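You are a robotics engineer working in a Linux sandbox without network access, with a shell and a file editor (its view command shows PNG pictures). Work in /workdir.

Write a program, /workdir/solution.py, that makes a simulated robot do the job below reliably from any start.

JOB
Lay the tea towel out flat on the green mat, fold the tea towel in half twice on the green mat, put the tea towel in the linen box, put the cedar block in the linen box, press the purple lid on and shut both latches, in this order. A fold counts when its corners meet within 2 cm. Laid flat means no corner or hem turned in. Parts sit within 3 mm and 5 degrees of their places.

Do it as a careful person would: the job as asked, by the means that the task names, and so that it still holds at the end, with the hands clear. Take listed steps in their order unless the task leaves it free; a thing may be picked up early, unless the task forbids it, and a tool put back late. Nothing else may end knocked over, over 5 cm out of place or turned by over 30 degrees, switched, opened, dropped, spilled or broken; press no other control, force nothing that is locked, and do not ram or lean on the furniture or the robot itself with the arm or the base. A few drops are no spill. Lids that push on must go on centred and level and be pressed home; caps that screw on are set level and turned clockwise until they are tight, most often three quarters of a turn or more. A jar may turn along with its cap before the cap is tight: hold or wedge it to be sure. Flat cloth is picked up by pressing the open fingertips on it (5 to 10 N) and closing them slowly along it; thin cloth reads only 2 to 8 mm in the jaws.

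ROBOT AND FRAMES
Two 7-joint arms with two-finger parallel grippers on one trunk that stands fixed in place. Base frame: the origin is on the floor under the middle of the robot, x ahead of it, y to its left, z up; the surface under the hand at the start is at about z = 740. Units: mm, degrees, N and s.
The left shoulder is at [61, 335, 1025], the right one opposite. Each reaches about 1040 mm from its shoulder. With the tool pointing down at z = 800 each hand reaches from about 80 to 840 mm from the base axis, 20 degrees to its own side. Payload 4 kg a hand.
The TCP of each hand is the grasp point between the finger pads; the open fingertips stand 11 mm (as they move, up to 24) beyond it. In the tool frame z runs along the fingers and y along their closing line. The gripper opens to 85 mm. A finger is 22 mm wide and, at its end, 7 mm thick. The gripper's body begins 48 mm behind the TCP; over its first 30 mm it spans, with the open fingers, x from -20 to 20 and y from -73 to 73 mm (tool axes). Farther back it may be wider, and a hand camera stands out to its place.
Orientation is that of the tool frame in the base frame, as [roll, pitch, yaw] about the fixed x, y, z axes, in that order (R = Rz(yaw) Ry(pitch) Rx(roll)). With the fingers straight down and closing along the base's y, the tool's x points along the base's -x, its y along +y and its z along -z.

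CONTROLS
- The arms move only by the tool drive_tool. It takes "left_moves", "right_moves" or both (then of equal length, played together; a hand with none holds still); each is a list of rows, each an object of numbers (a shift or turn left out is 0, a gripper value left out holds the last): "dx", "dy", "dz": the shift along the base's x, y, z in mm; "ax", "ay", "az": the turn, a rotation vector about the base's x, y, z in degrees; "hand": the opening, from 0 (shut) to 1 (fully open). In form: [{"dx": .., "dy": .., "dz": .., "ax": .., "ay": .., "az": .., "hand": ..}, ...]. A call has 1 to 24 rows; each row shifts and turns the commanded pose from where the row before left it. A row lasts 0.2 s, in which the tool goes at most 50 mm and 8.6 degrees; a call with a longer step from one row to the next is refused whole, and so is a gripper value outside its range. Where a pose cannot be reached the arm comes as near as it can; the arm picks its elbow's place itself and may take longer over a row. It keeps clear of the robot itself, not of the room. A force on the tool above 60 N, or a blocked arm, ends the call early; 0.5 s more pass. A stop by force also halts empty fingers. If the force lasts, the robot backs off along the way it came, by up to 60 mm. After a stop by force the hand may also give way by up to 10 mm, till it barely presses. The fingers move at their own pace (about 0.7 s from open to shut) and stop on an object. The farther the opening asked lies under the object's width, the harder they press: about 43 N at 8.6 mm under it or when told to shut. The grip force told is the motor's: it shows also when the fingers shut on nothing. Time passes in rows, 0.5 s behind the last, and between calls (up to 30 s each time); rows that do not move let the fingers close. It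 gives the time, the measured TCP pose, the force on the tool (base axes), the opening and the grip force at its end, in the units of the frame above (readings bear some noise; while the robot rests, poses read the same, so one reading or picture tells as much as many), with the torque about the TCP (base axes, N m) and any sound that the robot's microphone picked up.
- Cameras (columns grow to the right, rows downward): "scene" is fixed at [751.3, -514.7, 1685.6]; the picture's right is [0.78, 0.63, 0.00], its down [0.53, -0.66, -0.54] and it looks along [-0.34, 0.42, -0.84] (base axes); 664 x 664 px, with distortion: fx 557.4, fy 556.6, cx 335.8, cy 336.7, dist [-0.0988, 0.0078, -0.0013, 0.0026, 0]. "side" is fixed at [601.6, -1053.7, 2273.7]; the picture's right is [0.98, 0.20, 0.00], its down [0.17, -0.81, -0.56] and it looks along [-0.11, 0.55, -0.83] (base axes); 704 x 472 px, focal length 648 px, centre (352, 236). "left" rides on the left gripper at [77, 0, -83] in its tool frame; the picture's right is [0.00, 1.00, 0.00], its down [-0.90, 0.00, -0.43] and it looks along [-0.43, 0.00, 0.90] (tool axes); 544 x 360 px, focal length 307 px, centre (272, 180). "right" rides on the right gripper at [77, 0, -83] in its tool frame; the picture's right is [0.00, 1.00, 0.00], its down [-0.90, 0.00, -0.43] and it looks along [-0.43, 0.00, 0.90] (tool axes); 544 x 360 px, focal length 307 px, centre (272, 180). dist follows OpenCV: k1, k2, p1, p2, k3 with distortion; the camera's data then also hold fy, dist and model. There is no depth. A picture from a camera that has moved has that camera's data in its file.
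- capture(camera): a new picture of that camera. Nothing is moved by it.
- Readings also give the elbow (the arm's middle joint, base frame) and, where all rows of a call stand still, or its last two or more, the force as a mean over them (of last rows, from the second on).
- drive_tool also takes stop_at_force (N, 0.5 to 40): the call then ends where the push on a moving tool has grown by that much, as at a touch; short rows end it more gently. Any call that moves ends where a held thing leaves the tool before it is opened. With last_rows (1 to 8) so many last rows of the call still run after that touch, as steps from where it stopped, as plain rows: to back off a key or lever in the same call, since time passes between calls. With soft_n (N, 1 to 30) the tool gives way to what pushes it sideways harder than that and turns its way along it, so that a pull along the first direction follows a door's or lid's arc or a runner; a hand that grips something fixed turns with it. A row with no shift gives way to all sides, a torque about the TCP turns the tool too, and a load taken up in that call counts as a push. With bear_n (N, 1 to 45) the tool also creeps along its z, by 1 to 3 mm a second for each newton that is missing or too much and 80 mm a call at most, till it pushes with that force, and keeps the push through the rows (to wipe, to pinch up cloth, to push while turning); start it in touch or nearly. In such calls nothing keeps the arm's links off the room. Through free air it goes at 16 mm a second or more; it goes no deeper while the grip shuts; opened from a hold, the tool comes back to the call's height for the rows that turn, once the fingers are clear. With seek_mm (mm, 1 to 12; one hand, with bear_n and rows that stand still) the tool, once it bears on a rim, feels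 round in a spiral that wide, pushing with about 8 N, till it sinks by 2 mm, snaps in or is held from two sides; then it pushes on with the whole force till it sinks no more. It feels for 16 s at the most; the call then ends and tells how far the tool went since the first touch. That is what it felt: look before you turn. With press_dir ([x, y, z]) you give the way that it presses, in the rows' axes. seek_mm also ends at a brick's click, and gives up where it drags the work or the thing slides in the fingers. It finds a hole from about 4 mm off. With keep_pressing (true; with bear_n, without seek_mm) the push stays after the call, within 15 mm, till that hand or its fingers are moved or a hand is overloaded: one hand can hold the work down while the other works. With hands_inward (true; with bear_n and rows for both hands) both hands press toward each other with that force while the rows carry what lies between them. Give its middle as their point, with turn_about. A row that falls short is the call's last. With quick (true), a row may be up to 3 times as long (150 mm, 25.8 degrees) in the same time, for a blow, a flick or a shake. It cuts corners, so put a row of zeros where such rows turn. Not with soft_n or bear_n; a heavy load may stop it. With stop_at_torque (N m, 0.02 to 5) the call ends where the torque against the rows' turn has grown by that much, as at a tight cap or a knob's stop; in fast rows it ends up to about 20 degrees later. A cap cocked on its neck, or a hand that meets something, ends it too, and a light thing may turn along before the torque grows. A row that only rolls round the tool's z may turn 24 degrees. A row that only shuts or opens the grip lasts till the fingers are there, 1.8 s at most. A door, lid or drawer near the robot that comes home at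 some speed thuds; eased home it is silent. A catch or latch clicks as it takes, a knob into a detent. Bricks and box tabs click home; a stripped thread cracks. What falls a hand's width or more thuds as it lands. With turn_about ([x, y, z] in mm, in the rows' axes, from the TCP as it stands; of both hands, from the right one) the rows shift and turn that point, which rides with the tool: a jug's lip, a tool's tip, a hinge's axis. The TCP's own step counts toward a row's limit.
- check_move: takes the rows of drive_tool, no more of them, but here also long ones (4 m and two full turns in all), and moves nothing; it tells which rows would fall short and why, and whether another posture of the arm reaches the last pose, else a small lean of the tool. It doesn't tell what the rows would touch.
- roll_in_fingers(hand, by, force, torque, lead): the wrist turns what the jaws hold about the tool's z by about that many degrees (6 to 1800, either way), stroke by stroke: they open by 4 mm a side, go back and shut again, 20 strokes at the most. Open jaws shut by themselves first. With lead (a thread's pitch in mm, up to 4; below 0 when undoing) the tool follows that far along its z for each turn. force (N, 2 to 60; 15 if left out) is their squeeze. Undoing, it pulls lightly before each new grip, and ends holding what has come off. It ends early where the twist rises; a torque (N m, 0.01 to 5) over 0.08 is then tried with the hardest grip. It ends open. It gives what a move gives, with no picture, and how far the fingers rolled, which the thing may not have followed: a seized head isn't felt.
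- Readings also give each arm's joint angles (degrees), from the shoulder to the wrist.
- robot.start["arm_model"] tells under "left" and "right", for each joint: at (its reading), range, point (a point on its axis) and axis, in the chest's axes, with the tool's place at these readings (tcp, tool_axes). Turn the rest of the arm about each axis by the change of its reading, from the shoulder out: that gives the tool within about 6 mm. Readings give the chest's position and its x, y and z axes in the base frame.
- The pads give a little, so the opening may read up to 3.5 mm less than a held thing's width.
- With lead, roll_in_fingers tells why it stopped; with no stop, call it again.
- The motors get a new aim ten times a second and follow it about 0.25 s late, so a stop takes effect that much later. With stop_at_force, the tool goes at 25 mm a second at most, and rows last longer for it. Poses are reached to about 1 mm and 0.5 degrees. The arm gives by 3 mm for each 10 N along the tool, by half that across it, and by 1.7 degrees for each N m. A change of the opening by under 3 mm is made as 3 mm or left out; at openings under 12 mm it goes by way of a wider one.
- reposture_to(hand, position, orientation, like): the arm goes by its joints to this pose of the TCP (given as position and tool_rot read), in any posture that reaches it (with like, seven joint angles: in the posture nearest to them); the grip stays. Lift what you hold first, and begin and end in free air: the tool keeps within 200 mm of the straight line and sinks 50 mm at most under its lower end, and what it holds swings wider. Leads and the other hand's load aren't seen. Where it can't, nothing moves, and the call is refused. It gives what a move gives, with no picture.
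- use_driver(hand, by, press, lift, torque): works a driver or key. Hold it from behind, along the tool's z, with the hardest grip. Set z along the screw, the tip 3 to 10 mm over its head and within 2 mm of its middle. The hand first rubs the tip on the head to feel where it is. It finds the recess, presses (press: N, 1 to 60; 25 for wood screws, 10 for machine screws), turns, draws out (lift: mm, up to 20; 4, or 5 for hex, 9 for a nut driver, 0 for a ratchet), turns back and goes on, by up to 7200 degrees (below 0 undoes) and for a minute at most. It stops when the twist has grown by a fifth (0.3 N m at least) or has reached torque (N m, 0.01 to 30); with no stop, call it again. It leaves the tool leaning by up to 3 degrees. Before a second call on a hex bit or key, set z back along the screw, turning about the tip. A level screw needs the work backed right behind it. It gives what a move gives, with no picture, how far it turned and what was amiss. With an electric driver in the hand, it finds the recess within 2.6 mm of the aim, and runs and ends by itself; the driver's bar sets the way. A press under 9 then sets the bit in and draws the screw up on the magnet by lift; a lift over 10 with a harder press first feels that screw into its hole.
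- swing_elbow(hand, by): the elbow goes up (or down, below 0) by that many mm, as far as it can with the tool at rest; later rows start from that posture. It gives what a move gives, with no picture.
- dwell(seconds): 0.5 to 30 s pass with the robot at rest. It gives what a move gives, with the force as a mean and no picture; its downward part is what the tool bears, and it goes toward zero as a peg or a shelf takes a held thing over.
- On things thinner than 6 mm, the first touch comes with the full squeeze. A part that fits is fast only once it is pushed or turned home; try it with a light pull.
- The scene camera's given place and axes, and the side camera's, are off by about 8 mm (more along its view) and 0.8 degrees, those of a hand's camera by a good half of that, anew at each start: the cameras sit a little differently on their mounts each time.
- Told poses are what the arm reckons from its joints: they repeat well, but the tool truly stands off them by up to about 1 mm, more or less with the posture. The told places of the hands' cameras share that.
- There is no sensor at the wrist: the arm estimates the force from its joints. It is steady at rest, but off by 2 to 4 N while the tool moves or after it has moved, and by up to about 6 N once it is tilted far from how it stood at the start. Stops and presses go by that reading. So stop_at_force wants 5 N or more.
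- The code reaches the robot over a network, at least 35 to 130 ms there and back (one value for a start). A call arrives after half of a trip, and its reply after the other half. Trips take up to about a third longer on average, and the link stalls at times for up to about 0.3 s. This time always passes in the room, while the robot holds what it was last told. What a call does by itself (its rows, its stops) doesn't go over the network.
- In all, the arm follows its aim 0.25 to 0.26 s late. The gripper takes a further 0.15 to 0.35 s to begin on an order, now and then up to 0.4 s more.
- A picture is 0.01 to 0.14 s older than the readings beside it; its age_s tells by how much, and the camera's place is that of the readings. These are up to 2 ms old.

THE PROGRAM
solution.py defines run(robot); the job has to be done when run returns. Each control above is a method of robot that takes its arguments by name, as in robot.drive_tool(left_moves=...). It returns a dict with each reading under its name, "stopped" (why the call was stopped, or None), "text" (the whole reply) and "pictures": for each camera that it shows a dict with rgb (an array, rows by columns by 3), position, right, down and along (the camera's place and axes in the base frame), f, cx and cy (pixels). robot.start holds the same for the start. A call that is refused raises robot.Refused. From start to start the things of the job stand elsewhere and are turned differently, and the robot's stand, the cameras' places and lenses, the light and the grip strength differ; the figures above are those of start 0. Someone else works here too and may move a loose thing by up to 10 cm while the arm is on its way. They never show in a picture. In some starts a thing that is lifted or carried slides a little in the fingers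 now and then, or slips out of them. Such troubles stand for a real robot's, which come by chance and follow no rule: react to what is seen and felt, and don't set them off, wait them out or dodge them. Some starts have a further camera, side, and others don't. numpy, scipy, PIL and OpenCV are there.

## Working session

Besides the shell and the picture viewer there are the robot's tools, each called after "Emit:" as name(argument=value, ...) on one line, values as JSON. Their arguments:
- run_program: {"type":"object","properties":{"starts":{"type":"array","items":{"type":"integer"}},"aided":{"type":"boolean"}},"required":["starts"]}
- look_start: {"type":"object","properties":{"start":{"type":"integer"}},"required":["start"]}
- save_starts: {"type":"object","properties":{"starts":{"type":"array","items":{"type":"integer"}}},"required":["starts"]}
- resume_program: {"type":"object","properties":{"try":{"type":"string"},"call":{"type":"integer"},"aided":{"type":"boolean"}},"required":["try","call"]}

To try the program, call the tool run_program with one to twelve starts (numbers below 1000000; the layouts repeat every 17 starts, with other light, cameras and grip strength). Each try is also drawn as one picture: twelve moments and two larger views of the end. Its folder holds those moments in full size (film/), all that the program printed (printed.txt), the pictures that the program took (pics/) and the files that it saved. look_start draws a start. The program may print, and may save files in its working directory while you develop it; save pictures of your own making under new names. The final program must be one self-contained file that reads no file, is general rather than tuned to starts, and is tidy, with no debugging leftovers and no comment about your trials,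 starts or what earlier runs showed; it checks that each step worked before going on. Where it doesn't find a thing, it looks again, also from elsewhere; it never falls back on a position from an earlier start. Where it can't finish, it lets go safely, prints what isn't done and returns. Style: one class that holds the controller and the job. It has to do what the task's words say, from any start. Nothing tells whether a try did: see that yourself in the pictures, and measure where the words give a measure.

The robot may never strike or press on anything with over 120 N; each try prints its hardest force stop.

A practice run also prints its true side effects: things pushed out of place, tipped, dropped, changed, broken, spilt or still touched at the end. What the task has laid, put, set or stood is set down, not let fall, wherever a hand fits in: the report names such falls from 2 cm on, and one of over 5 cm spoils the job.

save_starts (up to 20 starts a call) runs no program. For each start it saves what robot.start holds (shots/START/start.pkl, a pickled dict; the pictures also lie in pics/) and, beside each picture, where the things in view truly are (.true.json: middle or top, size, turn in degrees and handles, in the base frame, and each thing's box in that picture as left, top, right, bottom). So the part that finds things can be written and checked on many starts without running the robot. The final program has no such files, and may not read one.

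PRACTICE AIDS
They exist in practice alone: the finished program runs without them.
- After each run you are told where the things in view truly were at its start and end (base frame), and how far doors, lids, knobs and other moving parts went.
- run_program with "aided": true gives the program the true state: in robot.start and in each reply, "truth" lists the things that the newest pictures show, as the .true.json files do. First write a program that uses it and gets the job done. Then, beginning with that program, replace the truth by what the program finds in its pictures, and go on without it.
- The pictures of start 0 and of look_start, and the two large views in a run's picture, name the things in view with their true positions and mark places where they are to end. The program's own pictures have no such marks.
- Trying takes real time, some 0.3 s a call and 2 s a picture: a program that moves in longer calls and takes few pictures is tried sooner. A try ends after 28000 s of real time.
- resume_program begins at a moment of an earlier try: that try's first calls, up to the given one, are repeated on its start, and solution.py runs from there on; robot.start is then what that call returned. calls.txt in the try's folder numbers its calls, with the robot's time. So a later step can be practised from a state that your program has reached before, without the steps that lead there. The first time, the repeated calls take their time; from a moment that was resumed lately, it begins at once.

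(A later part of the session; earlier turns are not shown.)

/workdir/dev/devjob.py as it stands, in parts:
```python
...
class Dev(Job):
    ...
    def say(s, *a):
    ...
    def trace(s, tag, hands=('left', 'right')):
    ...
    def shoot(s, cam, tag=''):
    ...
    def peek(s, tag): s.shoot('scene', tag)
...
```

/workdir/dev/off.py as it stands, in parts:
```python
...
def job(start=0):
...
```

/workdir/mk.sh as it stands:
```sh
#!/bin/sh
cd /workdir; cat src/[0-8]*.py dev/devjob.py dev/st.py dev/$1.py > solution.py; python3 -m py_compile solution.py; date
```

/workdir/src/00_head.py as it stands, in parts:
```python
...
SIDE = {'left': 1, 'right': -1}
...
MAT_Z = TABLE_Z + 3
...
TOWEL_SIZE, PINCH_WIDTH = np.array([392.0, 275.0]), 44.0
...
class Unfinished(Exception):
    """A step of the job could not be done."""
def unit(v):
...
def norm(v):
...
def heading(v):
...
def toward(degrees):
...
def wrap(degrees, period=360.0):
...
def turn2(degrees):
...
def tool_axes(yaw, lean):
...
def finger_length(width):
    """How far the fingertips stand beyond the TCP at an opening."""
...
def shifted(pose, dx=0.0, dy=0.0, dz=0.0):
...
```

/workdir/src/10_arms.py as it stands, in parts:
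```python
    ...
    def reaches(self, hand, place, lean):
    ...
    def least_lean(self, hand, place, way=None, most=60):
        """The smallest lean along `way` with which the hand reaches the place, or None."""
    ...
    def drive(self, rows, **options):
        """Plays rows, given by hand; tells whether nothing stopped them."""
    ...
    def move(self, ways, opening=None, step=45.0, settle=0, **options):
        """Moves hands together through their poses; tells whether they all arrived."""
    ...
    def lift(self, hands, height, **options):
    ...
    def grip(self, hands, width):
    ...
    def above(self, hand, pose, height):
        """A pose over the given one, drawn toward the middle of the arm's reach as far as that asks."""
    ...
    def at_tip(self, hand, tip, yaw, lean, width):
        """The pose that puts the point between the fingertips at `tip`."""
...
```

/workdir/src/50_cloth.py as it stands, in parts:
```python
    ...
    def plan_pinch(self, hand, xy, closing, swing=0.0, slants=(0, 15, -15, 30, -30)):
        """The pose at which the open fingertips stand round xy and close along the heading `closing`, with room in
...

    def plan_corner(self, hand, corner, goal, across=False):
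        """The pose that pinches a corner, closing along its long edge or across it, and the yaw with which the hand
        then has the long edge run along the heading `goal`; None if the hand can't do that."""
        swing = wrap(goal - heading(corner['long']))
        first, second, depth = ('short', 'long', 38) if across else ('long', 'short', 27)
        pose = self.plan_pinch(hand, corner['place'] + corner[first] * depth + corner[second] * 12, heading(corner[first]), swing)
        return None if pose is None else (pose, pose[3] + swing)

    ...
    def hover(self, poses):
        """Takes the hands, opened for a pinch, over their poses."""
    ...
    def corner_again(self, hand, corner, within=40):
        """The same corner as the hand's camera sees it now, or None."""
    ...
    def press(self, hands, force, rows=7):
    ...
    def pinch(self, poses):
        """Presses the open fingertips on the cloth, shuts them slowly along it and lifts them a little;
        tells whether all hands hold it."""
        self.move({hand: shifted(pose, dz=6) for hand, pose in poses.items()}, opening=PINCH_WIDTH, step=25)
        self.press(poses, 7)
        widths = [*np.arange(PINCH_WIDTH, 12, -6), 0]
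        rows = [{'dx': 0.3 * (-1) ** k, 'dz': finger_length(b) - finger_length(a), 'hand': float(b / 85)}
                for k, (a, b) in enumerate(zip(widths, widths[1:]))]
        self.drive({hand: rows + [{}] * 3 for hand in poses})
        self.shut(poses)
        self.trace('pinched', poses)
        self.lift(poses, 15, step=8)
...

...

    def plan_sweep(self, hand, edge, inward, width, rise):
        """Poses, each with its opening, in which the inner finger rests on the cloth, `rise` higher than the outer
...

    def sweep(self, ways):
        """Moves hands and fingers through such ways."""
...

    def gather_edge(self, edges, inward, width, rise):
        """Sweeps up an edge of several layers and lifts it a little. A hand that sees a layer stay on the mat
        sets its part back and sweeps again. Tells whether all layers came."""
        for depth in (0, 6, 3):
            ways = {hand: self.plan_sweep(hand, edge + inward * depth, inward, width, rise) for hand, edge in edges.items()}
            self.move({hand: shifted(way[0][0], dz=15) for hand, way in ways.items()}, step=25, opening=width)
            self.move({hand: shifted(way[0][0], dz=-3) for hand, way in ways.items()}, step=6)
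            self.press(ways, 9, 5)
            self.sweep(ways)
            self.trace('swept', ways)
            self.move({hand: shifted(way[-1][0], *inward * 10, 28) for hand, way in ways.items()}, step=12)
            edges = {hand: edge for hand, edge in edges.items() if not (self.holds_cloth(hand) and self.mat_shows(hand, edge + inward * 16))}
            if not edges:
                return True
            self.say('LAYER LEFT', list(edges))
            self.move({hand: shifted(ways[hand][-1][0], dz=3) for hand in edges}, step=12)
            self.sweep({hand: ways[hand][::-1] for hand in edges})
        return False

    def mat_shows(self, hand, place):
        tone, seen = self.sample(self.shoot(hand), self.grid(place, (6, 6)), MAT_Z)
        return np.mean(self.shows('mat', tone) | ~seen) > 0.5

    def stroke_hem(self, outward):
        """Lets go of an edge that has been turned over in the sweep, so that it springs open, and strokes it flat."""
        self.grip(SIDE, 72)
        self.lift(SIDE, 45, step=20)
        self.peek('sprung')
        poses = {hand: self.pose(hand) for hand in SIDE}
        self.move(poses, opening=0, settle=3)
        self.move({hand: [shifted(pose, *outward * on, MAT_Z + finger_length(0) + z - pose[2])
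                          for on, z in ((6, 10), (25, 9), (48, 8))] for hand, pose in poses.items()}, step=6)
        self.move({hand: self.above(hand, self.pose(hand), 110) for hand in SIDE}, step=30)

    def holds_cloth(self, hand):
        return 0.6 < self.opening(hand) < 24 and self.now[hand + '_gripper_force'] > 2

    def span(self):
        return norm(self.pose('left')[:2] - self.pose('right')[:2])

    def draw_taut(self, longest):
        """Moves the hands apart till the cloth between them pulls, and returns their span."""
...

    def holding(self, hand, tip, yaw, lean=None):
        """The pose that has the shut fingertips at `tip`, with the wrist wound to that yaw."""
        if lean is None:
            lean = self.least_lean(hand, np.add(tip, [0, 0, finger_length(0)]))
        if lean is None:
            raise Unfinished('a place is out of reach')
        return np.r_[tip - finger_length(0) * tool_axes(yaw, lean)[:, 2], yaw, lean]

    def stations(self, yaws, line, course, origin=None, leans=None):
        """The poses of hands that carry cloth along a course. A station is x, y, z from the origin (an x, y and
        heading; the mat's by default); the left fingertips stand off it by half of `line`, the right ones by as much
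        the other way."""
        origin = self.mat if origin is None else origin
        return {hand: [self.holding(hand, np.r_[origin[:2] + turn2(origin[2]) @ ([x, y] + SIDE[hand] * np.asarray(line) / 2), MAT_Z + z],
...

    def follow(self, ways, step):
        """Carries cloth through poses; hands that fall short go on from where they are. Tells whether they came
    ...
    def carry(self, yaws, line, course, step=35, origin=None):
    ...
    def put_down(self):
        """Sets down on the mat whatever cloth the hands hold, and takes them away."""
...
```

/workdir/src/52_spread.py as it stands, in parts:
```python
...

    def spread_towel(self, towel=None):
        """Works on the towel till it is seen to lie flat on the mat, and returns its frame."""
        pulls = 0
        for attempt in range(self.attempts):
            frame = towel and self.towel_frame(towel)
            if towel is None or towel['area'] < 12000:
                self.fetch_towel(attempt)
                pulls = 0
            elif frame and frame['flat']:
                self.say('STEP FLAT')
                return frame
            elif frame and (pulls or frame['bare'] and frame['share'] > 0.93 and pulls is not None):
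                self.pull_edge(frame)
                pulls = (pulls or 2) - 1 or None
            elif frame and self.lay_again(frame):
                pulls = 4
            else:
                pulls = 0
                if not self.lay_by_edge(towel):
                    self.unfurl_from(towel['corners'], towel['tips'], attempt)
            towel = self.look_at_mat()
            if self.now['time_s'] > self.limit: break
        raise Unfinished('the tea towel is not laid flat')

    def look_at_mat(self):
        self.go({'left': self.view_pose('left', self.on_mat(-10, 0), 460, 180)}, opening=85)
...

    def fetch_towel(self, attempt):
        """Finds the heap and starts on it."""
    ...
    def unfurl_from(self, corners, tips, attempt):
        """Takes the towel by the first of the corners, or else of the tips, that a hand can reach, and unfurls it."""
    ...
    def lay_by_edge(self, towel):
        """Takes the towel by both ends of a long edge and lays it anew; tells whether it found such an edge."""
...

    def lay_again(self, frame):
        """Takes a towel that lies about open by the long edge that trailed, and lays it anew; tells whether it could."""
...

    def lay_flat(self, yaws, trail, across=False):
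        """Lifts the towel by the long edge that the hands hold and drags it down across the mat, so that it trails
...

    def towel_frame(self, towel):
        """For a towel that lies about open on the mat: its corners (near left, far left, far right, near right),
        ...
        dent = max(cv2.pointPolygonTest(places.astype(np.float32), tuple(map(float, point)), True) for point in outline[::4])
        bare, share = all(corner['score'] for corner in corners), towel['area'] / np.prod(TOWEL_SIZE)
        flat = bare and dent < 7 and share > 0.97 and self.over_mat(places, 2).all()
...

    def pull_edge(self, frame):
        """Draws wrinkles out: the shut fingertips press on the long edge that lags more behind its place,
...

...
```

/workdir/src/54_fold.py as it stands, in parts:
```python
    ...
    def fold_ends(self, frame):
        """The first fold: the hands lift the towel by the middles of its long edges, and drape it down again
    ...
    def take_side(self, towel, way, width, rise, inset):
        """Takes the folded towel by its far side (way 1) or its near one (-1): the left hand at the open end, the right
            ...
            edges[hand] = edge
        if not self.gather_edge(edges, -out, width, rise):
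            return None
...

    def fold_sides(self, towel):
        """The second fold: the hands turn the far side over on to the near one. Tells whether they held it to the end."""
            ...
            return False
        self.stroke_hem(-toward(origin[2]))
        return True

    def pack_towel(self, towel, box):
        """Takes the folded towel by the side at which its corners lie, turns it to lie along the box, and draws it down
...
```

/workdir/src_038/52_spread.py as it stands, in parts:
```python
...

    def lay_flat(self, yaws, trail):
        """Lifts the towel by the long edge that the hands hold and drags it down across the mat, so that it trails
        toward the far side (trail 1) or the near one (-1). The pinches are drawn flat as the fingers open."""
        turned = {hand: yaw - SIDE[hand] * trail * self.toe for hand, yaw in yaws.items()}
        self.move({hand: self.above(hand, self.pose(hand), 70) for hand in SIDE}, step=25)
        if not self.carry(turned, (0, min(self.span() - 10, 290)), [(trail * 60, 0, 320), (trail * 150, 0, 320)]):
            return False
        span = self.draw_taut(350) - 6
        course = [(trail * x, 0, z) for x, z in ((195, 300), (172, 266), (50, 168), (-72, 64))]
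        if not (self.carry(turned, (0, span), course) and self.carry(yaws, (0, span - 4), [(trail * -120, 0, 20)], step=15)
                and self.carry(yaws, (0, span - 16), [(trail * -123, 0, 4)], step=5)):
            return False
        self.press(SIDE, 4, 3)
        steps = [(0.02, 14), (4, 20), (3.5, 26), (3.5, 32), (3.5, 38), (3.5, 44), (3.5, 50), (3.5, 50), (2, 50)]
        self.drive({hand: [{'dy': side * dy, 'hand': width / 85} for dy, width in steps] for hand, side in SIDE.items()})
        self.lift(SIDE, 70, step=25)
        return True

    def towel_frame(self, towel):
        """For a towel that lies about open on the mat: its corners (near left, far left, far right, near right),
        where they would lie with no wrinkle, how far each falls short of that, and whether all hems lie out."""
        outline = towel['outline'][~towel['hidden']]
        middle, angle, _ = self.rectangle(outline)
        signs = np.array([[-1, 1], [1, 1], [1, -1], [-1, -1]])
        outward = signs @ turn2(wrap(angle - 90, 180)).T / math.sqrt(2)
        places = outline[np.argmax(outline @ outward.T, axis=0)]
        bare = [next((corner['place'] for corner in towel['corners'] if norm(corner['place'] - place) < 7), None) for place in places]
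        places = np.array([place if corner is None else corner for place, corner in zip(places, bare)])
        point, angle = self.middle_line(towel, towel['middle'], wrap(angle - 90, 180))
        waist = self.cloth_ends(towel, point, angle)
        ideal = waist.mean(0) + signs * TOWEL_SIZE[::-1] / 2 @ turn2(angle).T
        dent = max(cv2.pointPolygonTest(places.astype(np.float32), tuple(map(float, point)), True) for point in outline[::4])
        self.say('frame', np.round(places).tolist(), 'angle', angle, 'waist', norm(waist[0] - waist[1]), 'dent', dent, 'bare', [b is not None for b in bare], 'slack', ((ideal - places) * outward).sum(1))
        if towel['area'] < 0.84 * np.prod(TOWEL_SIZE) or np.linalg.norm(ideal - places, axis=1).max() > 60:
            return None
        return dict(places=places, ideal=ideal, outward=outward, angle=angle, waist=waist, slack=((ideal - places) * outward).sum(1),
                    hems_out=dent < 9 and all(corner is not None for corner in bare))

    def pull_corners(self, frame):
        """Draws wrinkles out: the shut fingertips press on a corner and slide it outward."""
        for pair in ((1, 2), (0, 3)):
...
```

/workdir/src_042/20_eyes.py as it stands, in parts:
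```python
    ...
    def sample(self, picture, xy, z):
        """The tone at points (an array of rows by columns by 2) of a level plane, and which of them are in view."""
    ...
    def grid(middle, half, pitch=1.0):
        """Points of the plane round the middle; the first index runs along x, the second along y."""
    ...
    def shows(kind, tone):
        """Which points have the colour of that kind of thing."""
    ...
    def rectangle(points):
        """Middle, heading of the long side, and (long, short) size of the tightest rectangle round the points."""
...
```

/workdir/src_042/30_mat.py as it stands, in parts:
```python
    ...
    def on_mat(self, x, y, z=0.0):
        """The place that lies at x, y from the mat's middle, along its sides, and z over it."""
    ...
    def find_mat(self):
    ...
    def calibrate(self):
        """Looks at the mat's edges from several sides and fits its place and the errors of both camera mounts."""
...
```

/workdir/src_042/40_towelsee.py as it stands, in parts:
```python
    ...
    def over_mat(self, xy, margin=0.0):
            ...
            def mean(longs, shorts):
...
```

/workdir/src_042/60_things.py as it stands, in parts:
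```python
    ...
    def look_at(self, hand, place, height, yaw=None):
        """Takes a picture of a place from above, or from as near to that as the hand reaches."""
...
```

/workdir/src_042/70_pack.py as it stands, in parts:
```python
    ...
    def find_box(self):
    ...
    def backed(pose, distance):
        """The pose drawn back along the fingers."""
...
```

```bash
cd /workdir && cp -r src src_053 && python3 - <<'E'
import re
def sub(f,a,b,new):
    s=open(f).read(); i=s.index(a); j=s.index(b,i) if b else len(s)
    open(f,'w').write(s[:i]+new+s[j:])
f='src/50_cloth.py'
sub(f,'    def plan_sweep(','    def sweep(','''    def plan_sweep(self, hand, edge, inward, width, rise, facing=90):
        """Poses, each with its opening, in which the inner finger rests on the cloth, `rise` higher than the outer
        one, while that slides over the mat and gathers the edge with all its layers. The yaw is about `facing`."""
        yaw = facing + wrap(heading(inward) + 90 - facing, 180)
        across = self.least_lean(hand, np.r_[edge + inward * 15, MAT_Z + 24], toward(yaw), 24)
        if across is None:
            raise Unfinished("the towel's edge is out of reach")
        way = []
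        for opening in (*np.arange(width, 12, -6), 0):
            tip = np.r_[edge + inward * (width - 4 - max(opening, 6) / 2), MAT_Z + 3 + rise / 2 + 0.19 * norm(across)]
            lean = across + inward * math.degrees(math.asin(rise / (max(opening, 14) + 7)))
            way.append((self.at_tip(hand, tip, yaw, lean, opening), opening))
        return way

''')
sub(f,'    def gather_edge(','    def holds_cloth(','''    def gather_edge(self, edges, inward, width, rise):
        """Sweeps up the edge over which the hands hover, and lifts it a little. A hand that sees a layer stay on the mat
        sets its part back and sweeps again. Tells whether all layers came."""
        for depth in (0, 6, 3):
            ways = {hand: self.plan_sweep(hand, edge + inward[hand] * depth, inward[hand], width, rise, self.pose(hand)[3])
                    for hand, edge in edges.items()}
            self.move({hand: shifted(way[0][0], dz=15) for hand, way in ways.items()}, step=25, opening=width)
            self.move({hand: shifted(way[0][0], dz=-3) for hand, way in ways.items()}, step=6)
            self.press(ways, 9, 5)
            self.sweep(ways)
            self.trace('swept', ways)
            self.move({hand: shifted(way[-1][0], *inward[hand] * 10, 28) for hand, way in ways.items()}, step=12)
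            edges = {hand: edge for hand, edge in edges.items()
                     if not (self.holds_cloth(hand) and self.mat_shows(hand, edge + inward[hand] * 16))}
            if not edges:
                return True
            self.say('LAYER LEFT', list(edges), [self.opening(hand) for hand in edges])
            self.move({hand: shifted(ways[hand][-1][0], dz=3) for hand in edges}, step=12)
            self.sweep({hand: ways[hand][::-1] for hand in edges})
        return False

    def mat_shows(self, hand, place):
        tone, seen = self.sample(self.shoot(hand), self.grid(place, (6, 6)), MAT_Z)
        return np.mean(self.shows('mat', tone) | ~seen | ~self.over_mat(self.grid(place, (6, 6)))) > 0.5

    def stroke_hem(self, outward, height):
        """Lets go of an edge that has been turned over in the sweep, so that it springs open, and strokes it flat."""
        tips = {hand: self.fingertips(hand)[:2] for hand in SIDE}
        self.grip(SIDE, 72)
        self.lift(SIDE, 45, step=20)
        self.peek('sprung')
        self.move({hand: self.pose(hand) for hand in SIDE}, opening=0, settle=3)
        self.move({hand: [self.holding(hand, np.r_[tip + outward * on, MAT_Z + height + z], self.pose(hand)[3])
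                          for on, z in ((6, 2), (25, 1), (48, 0))] for hand, tip in tips.items()}, step=6)
        self.move({hand: self.above(hand, self.pose(hand), 110) for hand in SIDE}, step=30)

    def fingertips(self, hand):
        return self.backed(self.pose(hand), -finger_length(self.opening(hand)))[:3]

''')
sub(f,'    def holding(','    def stations(','''    def holding(self, hand, tip, yaw, lean=None):
        """The pose that has the shut fingertips at `tip`, with the wrist wound to that yaw. It leans as little as the
        arm's reach allows, or else by `lean` at least."""
        place = np.add(tip, [0, 0, finger_length(0)])
        if lean is None:
            lean = self.least_lean(hand, place)
        elif not self.reaches(hand, place, lean):
            lean = self.least_lean(hand, place, unit(lean))
        if lean is None:
            raise Unfinished('a place is out of reach')
        return np.r_[tip - finger_length(0) * tool_axes(yaw, lean)[:, 2], yaw, lean]

''')
s=open(f).read()
s=s.replace('''    def plan_corner(self, hand, corner, goal, across=False):
        """The pose that pinches a corner, closing along its long edge or across it, and the yaw with which the hand
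        then has the long edge run along the heading `goal`; None if the hand can't do that."""
        swing = wrap(goal - heading(corner['long']))
        first, second, depth = ('short', 'long', 38) if across else ('long', 'short', 27)
        pose = self.plan_pinch(hand, corner['place'] + corner[first] * depth + corner[second] * 12, heading(corner[first]), swing)
''','''    def plan_corner(self, hand, corner, goal):
        """The pose that pinches a corner, closing along its long edge, and the yaw with which the hand
        then has that edge run along the heading `goal`; None if the hand can't do that."""
        swing = wrap(goal - heading(corner['long']))
        pose = self.plan_pinch(hand, corner['place'] + corner['long'] * 27 + corner['short'] * 12, heading(corner['long']), swing)
''')
s=s.replace('''        self.move({hand: shifted(pose, dz=6) for hand, pose in poses.items()}, opening=PINCH_WIDTH, step=25)
        self.press(poses, 7)''','''        self.move({hand: shifted(pose, dz=6) for hand, pose in poses.items()}, opening=PINCH_WIDTH, step=25)
        self.press(poses, 7)''')
open(f,'w').write(s)

f='src/52_spread.py'
sub(f,'    def spread_towel(','    def look_at_mat(','''    def spread_towel(self, towel=None):
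        """Works on the towel till it is seen to lie flat on the mat, and returns its frame."""
        turns = pulls = 0
        for attempt in range(self.attempts):
            frame = towel and self.towel_frame(towel)
            if towel is None or towel['area'] < 12000:
                self.fetch_towel(attempt)
            elif frame and frame['flat']:
                self.say('STEP FLAT')
                return frame
            elif frame and frame['share'] > 0.97 and frame['dent'] < 7 and frame['lack'] < 16 and pulls < 2:
                self.pull_edge(frame)
                pulls += 1
            elif frame and turns < 4:
                self.turn_over(frame, self.trail * (-1 if turns == 2 else 1))
                turns, pulls = turns + 1, 0
            else:
                turns = pulls = 0
                if not self.lay_by_edge(towel):
                    self.unfurl_from(towel['corners'], towel['tips'], attempt)
            towel = self.look_at_mat()
            if self.now['time_s'] > self.limit: break
        raise Unfinished('the tea towel is not laid flat')

''')
sub(f,'    def lay_again(','    def towel_frame(','''    def lay_flat(self, yaws, trail):
        """Lifts the towel by the long edge that the hands hold and drags it down across the mat, so that it trails
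        toward the far side (trail 1) or the near one (-1). A step back at the end lays the held hem outward; then
        the fingertips open on it and draw the slack out."""
        self.move({hand: self.above(hand, self.pose(hand), 70) for hand in SIDE}, step=25)
        line = self.drag_down(yaws, trail, min(self.span() - 8, 290), 350, 263)
        if not (line and self.carry(yaws, line, [(trail * -57, 0, 6)], step=10)):
            return False
        self.press(SIDE, 5, 4)
        ahead = toward(self.mat[2]) * -trail
        steps = [(4, width) for width in (14, 20, 26, 33, 40, 46)] + [(7.5, 46)] * 6 + [(0, 46)]
        self.drive({hand: [{'dx': float(ahead[0] * on), 'dy': float(ahead[1] * on + side * on / 30), 'hand': width / 85}
                           for on, width in steps] for hand, side in SIDE.items()}, bear_n=5, press_dir=[0, 0, -1])
        self.trace('slid')
        self.lift(SIDE, 70, step=25)
        return True

    def drag_down(self, yaws, trail, slack, taut, drop):
        """Hangs the towel, `drop` long, over one side of the mat, draws it taut and drags it down toward the other side.
        Returns the line between the hands, or None if they have lost it."""
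        self.trail = trail
        if not self.carry(yaws, (0, slack), [(trail * x, 0, drop + 55) for x in (90, 150)]):
            return None
        line = (0, self.draw_taut(taut) - 3)
        course = [(trail * x, 0, z) for x, z in ((195, drop + 37), (172, drop + 3), (171 - drop, 44))]
        return line if self.carry(yaws, line, course) else None

    def turn_over(self, frame, way):
        """Takes a towel that lies about open by its far edge (way 1) or its near one (-1) and lays it down the other
        side up. The hem that the fingers have gathered then unrolls outward."""
        ends = dict(zip(SIDE, (frame['corners'][k] for k in ((1, 2) if way > 0 else (0, 3)))))
        self.say('TURN', way, [(np.round(e['place']).tolist(), round(float(e['score']), 2)) for e in ends.values()])

        def edges():
            return {hand: end['place'] + end['long'] * 12 for hand, end in ends.items()}

        self.hover({hand: self.plan_sweep(hand, edge, ends[hand]['short'], 48, 1, SIDE[hand] * 90)[0][0] for hand, edge in edges().items()})
        ends = {hand: self.corner_again(hand, end, 15) or end for hand, end in ends.items()}
        if self.gather_edge(edges(), {hand: end['short'] for hand, end in ends.items()}, 48, 1):
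            yaws = {hand: side * 90 + self.mat[2] for hand, side in SIDE.items()}
            self.move({hand: self.above(hand, self.pose(hand), 70) for hand in SIDE}, step=25)
            line = self.drag_down(yaws, way, min(self.span() - 8, 355), 380, 235)
            if line and self.carry(yaws, line, [(way * -86, 0, 24), (way * -96, 0, 8)], step=12):
                self.stroke_hem(toward(self.mat[2]) * -way, 3)
                return
        self.put_down()

''')
s=open(f).read()
i=s.index("        bare, share = all("); j=s.index("    def pull_edge")
s=s[:i]+'''        lack = np.max(np.tile(TOWEL_SIZE[::-1], 2) - np.linalg.norm(places - np.roll(places, -1, 0), axis=1))
        share = towel['area'] / np.prod(TOWEL_SIZE)
        flat = lack < 7 and dent < 5 and share > 0.99 and self.over_mat(places, 2).all()
        self.say('frame', np.round(places).tolist(), 'dent', dent, 'lack', lack, 'bare', np.array([c['score'] for c in corners]) * 10, 'share', share * 100)
        return dict(corners=corners, places=places, towel=towel, share=share, dent=dent, lack=lack, flat=flat)

'''+s[j:]
open(f,'w').write(s)

f='src/54_fold.py'
s=open(f).read()
s=s.replace("self.gather_edge(edges, -out, width, rise)","self.gather_edge(edges, dict.fromkeys(SIDE, -out), width, rise)")
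s=s.replace("self.stroke_hem(-toward(origin[2]))","self.stroke_hem(-toward(origin[2]), 7)")
i=s.index('    def pack_towel(')
s=s[:i]+'''    def pack_towel(self, towel, box, way):
        """Takes the folded towel by the side at which its corners lie, turns it to lie along the box, and draws it down
        on to the box's floor. Tells whether the hands held it to the end."""
        origin = self.take_side(towel, way, 48 if way < 0 else 44, 5 if way < 0 else 3.5, 20)
        if origin is None:
            return False
        yaws, span, more = {hand: self.pose(hand)[3] for hand in SIDE}, self.span(), 18 * (way > 0)
        if not self.carry(yaws, (0, span), [(-way * x, 0, z) for x, z in ((62, 50), (85, 85), (115, 110 + more), (125, 150 + more))], step=20, origin=origin):
            return False
        self.peek('up')
        start, end = np.r_[origin[:2] - way * toward(origin[2]) * 125, origin[2]], np.r_[box[:2] + turn2(box[2]) @ [-10, 190], box[2] + 90]
        leans = dict(left=toward(box[2] - 90) * 22, right=toward(box[2] + 90) * 8)
        ways = {hand: [] for hand in SIDE}
        for share in np.linspace(0, 1, 6)[1:]:
            there = start + (end - start) * share
            poses = self.stations({hand: yaw + there[2] - start[2] for hand, yaw in yaws.items()}, (0, span),
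                                  [(0, 0, 150 + more + 35 * share)], there, {hand: lean * share for hand, lean in leans.items()})
            ways = {hand: path + poses[hand] for hand, path in ways.items()}
        course = [(y, 4, z) for y, z in ((70, 185), (68, 112), (52, 100), (25, 87), (-5, 64), (-24, 37), (-32, 11))]
        if way > 0:
            course = [(y, 4, z) for y, z in ((-70, 200), (-70, 135), (-55, 121), (-25, 106), (5, 80), (24, 45), (32, 11))]
            leans['left'] *= 0.6
        down = self.stations({hand: path[-1][3] for hand, path in ways.items()}, (0, span), course, box + [0, 0, 90], leans)
        if not self.follow({hand: path + down[hand][:1] for hand, path in ways.items()}, 25):
            return False
        self.peek('over'); self.trace('over')
        if not self.follow({hand: path[1:] for hand, path in down.items()}, 15):
            return False
        self.trace('in'); self.peek('in')
        self.grip(SIDE, 30)
        self.move({hand: [self.backed(self.pose(hand), 45), self.above(hand, self.backed(self.pose(hand), 45), 70)] for hand in SIDE}, step=20)
        return True
'''
open(f,'w').write(s)
E
cat > dev/e54.py <<'E'
def spread_of(s):
    c = np.array(s.truth['tea towel']['own_corners']); d = np.linalg.norm(c[:, None] - c, axis=2)
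    return np.r_[d[0, 1], d[3, 2], d[0, 3], d[1, 2], d.max()]
def run(robot):
    s = Dev(robot); s.attempts = 24; s.limit = 470; s.variant = int(robot.start['left_position'][0] * 10)
    try:
        s.find_mat(); s.calibrate(); t = None
        while True:
            f = s.spread_towel(t)
            ok = s.fold_ends(f); s.say('STEP F1', ok)
            if not ok: s.put_down()
            t = s.look_at_mat(); s.say('RES1', spread_of(s), *s.rectangle(t['outline']), t['area'])
            if not ok or spread_of(s)[:2].max() > 20: continue
            ok = s.fold_sides(t); s.say('STEP F2', ok)
            if not ok: s.put_down()
            box = s.find_box()
            t = s.look_at_mat(); s.say('RES2', spread_of(s), *s.rectangle(t['outline']), t['area'])
            if ok and spread_of(s)[4] < 32: break
            if s.now['time_s'] > 400: return
        ok = s.pack_towel(t, box, 1 if s.variant % 2 else -1); s.say('STEP IN', ok, 'BA'[s.variant % 2])
        if not ok: s.put_down()
        s.look_at('right', box, 330, -90); s.say('RES3', spread_of(s))
    except Exception:
        import traceback; s.say(traceback.format_exc()[-600:])
E
cat > dev/sum.sh <<'E'
#!/bin/sh
cd /workdir; for r in $(ls -d runs/$1_start* | sort -t t -k3 -n); do echo "== ${r##*start}: $(grep -E "\] frame|PULL|STEP|\] edge \[|put down|heap|RES|Error|Unfinished:|TURN|LAYER|SHORT|NOTE|CHECK" $r/log.txt | sed -E 's/\[([0-9]+)s [0-9]+r\]/\1/; s/^[0-9]+ frame \[\[.*\]\] dent ([0-9]+)\.[0-9] lack (-?[0-9]+)\.[0-9] bare .* share ([0-9]+).*/d\1 l\2 s\3/; s/^[0-9]+ PULL.*/P/; s/edge \[.*/E/; s/(TURN \S+).*/\1/; s/heap.*/heap/; s/(RES[0-9] \[[^]]*\]).*/\1/; s/, /,/g; s/STEP //; s/^[0-9]+ (LAYER|RES|SHORT \w+|NOTE .{30})/\1/; s/(SHORT \w+|NOTE .{30}).*/\1/; s/\.[0-9]//g' | tr '\n' '|' | cut -c1-${2:-900})";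 done
E
chmod +x dev/sum.sh; grep -n "across\|lay_again" src/*.py | grep -v "^src/[0-47]" | cut -c1-150; ./mk.sh e54
python3 - <<'E'
import sys; sys.path.insert(0,'/workdir/dev')
from off import *
j=job(35)
for mx,my in ((390,30),(390,-20),(490,-20),(490,30)):
    j.mat=np.array([mx,my,0.])
    out=[]
    for way in (1,-1):
        for hand,side in SIDE.items():
            w=j.plan_sweep(hand,j.on_mat(way*150,side*186)[:2],np.array([-way,0.]),48,1,side*90); out.append(np.round(w[0][0][3:]).tolist())
    print(mx,my,out)
    box=np.r_[mx+35,my-348,0.]
    for course,l in (([(y, 4, z) for y, z in ((70, 185), (68, 112), (-32, 11))],22),([(y, 4, z) for y, z in ((-70, 200), (-70, 135), (5, 80), (32, 11))],13)):
        d=j.stations(dict(left=180,right=-180),(0,165),course,box+[0,0,90],dict(left=toward(-90)*l,right=toward(90)*8)); print([np.round([p[5] for p in d[h]]).tolist() for h in SIDE])
E
```

```text
src/50_cloth.py:5:        the wrist to turn on by `swing`, or None. It leans only across that line, so that both fingers touch."""
src/50_cloth.py:79:        across = self.least_lean(hand, np.r_[edge + inward * 15, MAT_Z + 24], toward(yaw), 24)
src/50_cloth.py:80:        if across is None:
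src/50_cloth.py:84:            tip = np.r_[edge + inward * (width - 4 - max(opening, 6) / 2), MAT_Z + 3 + rise / 2 + 0.19 * norm(across)]
src/50_cloth.py:85:            lean = across + inward * math.degrees(math.asin(rise / (max(opening, 14) + 7)))
src/52_spread.py:158:        """Lifts the towel by the long edge that the hands hold and drags it down across the mat, so that it trails
src/60_things.py:89:            across = all(abs(wrap(latch['angle'] - heading(line), 180)) > 65 for latch in (one, two))
src/60_things.py:90:            if not across or abs(norm(line) - 2 * LATCH_REACH + 28) > 30:
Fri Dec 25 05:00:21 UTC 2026
390 30 [[90.0, -1.0, 0.0], [-90.0, -1.0, 0.0], [90.0, 1.0, 8.0], [-90.0, 1.0, 0.0]]
[[-22.0, -22.0, -22.0], [8.0, 8.0, 8.0]]
[[-20.0, -18.0, -13.0, -13.0], [8.0, 8.0, 8.0, 8.0]]
390 -20 [[90.0, -1.0, 0.0], [-90.0, -1.0, 0.0], [90.0, 1.0, 0.0], [-90.0, 1.0, -6.0]]
[[-22.0, -22.0, -22.0], [8.0, 8.0, 8.0]]
[[-30.0, -26.0, -13.0, -13.0], [8.0, 8.0, 8.0, 8.0]]
490 -20 [[90.0, -1.0, 0.0], [-90.0, -1.0, 0.0], [90.0, 1.0, 0.0], [-90.0, 1.0, 0.0]]
[[-22.0, -22.0, -26.0], [8.0, 8.0, 8.0]]
[[-40.0, -36.0, -20.0, -13.0], [8.0, 8.0, 8.0, 8.0]]
490 30 [[90.0, -1.0, 0.0], [-90.0, -1.0, 0.0], [90.0, 1.0, 0.0], [-90.0, 1.0, 0.0]]
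[[-22.0, -22.0, -22.0], [8.0, 8.0, 8.0]]
[[-30.0, -26.0, -13.0, -13.0], [8.0, 8.0, 8.0, 8.0]]
```

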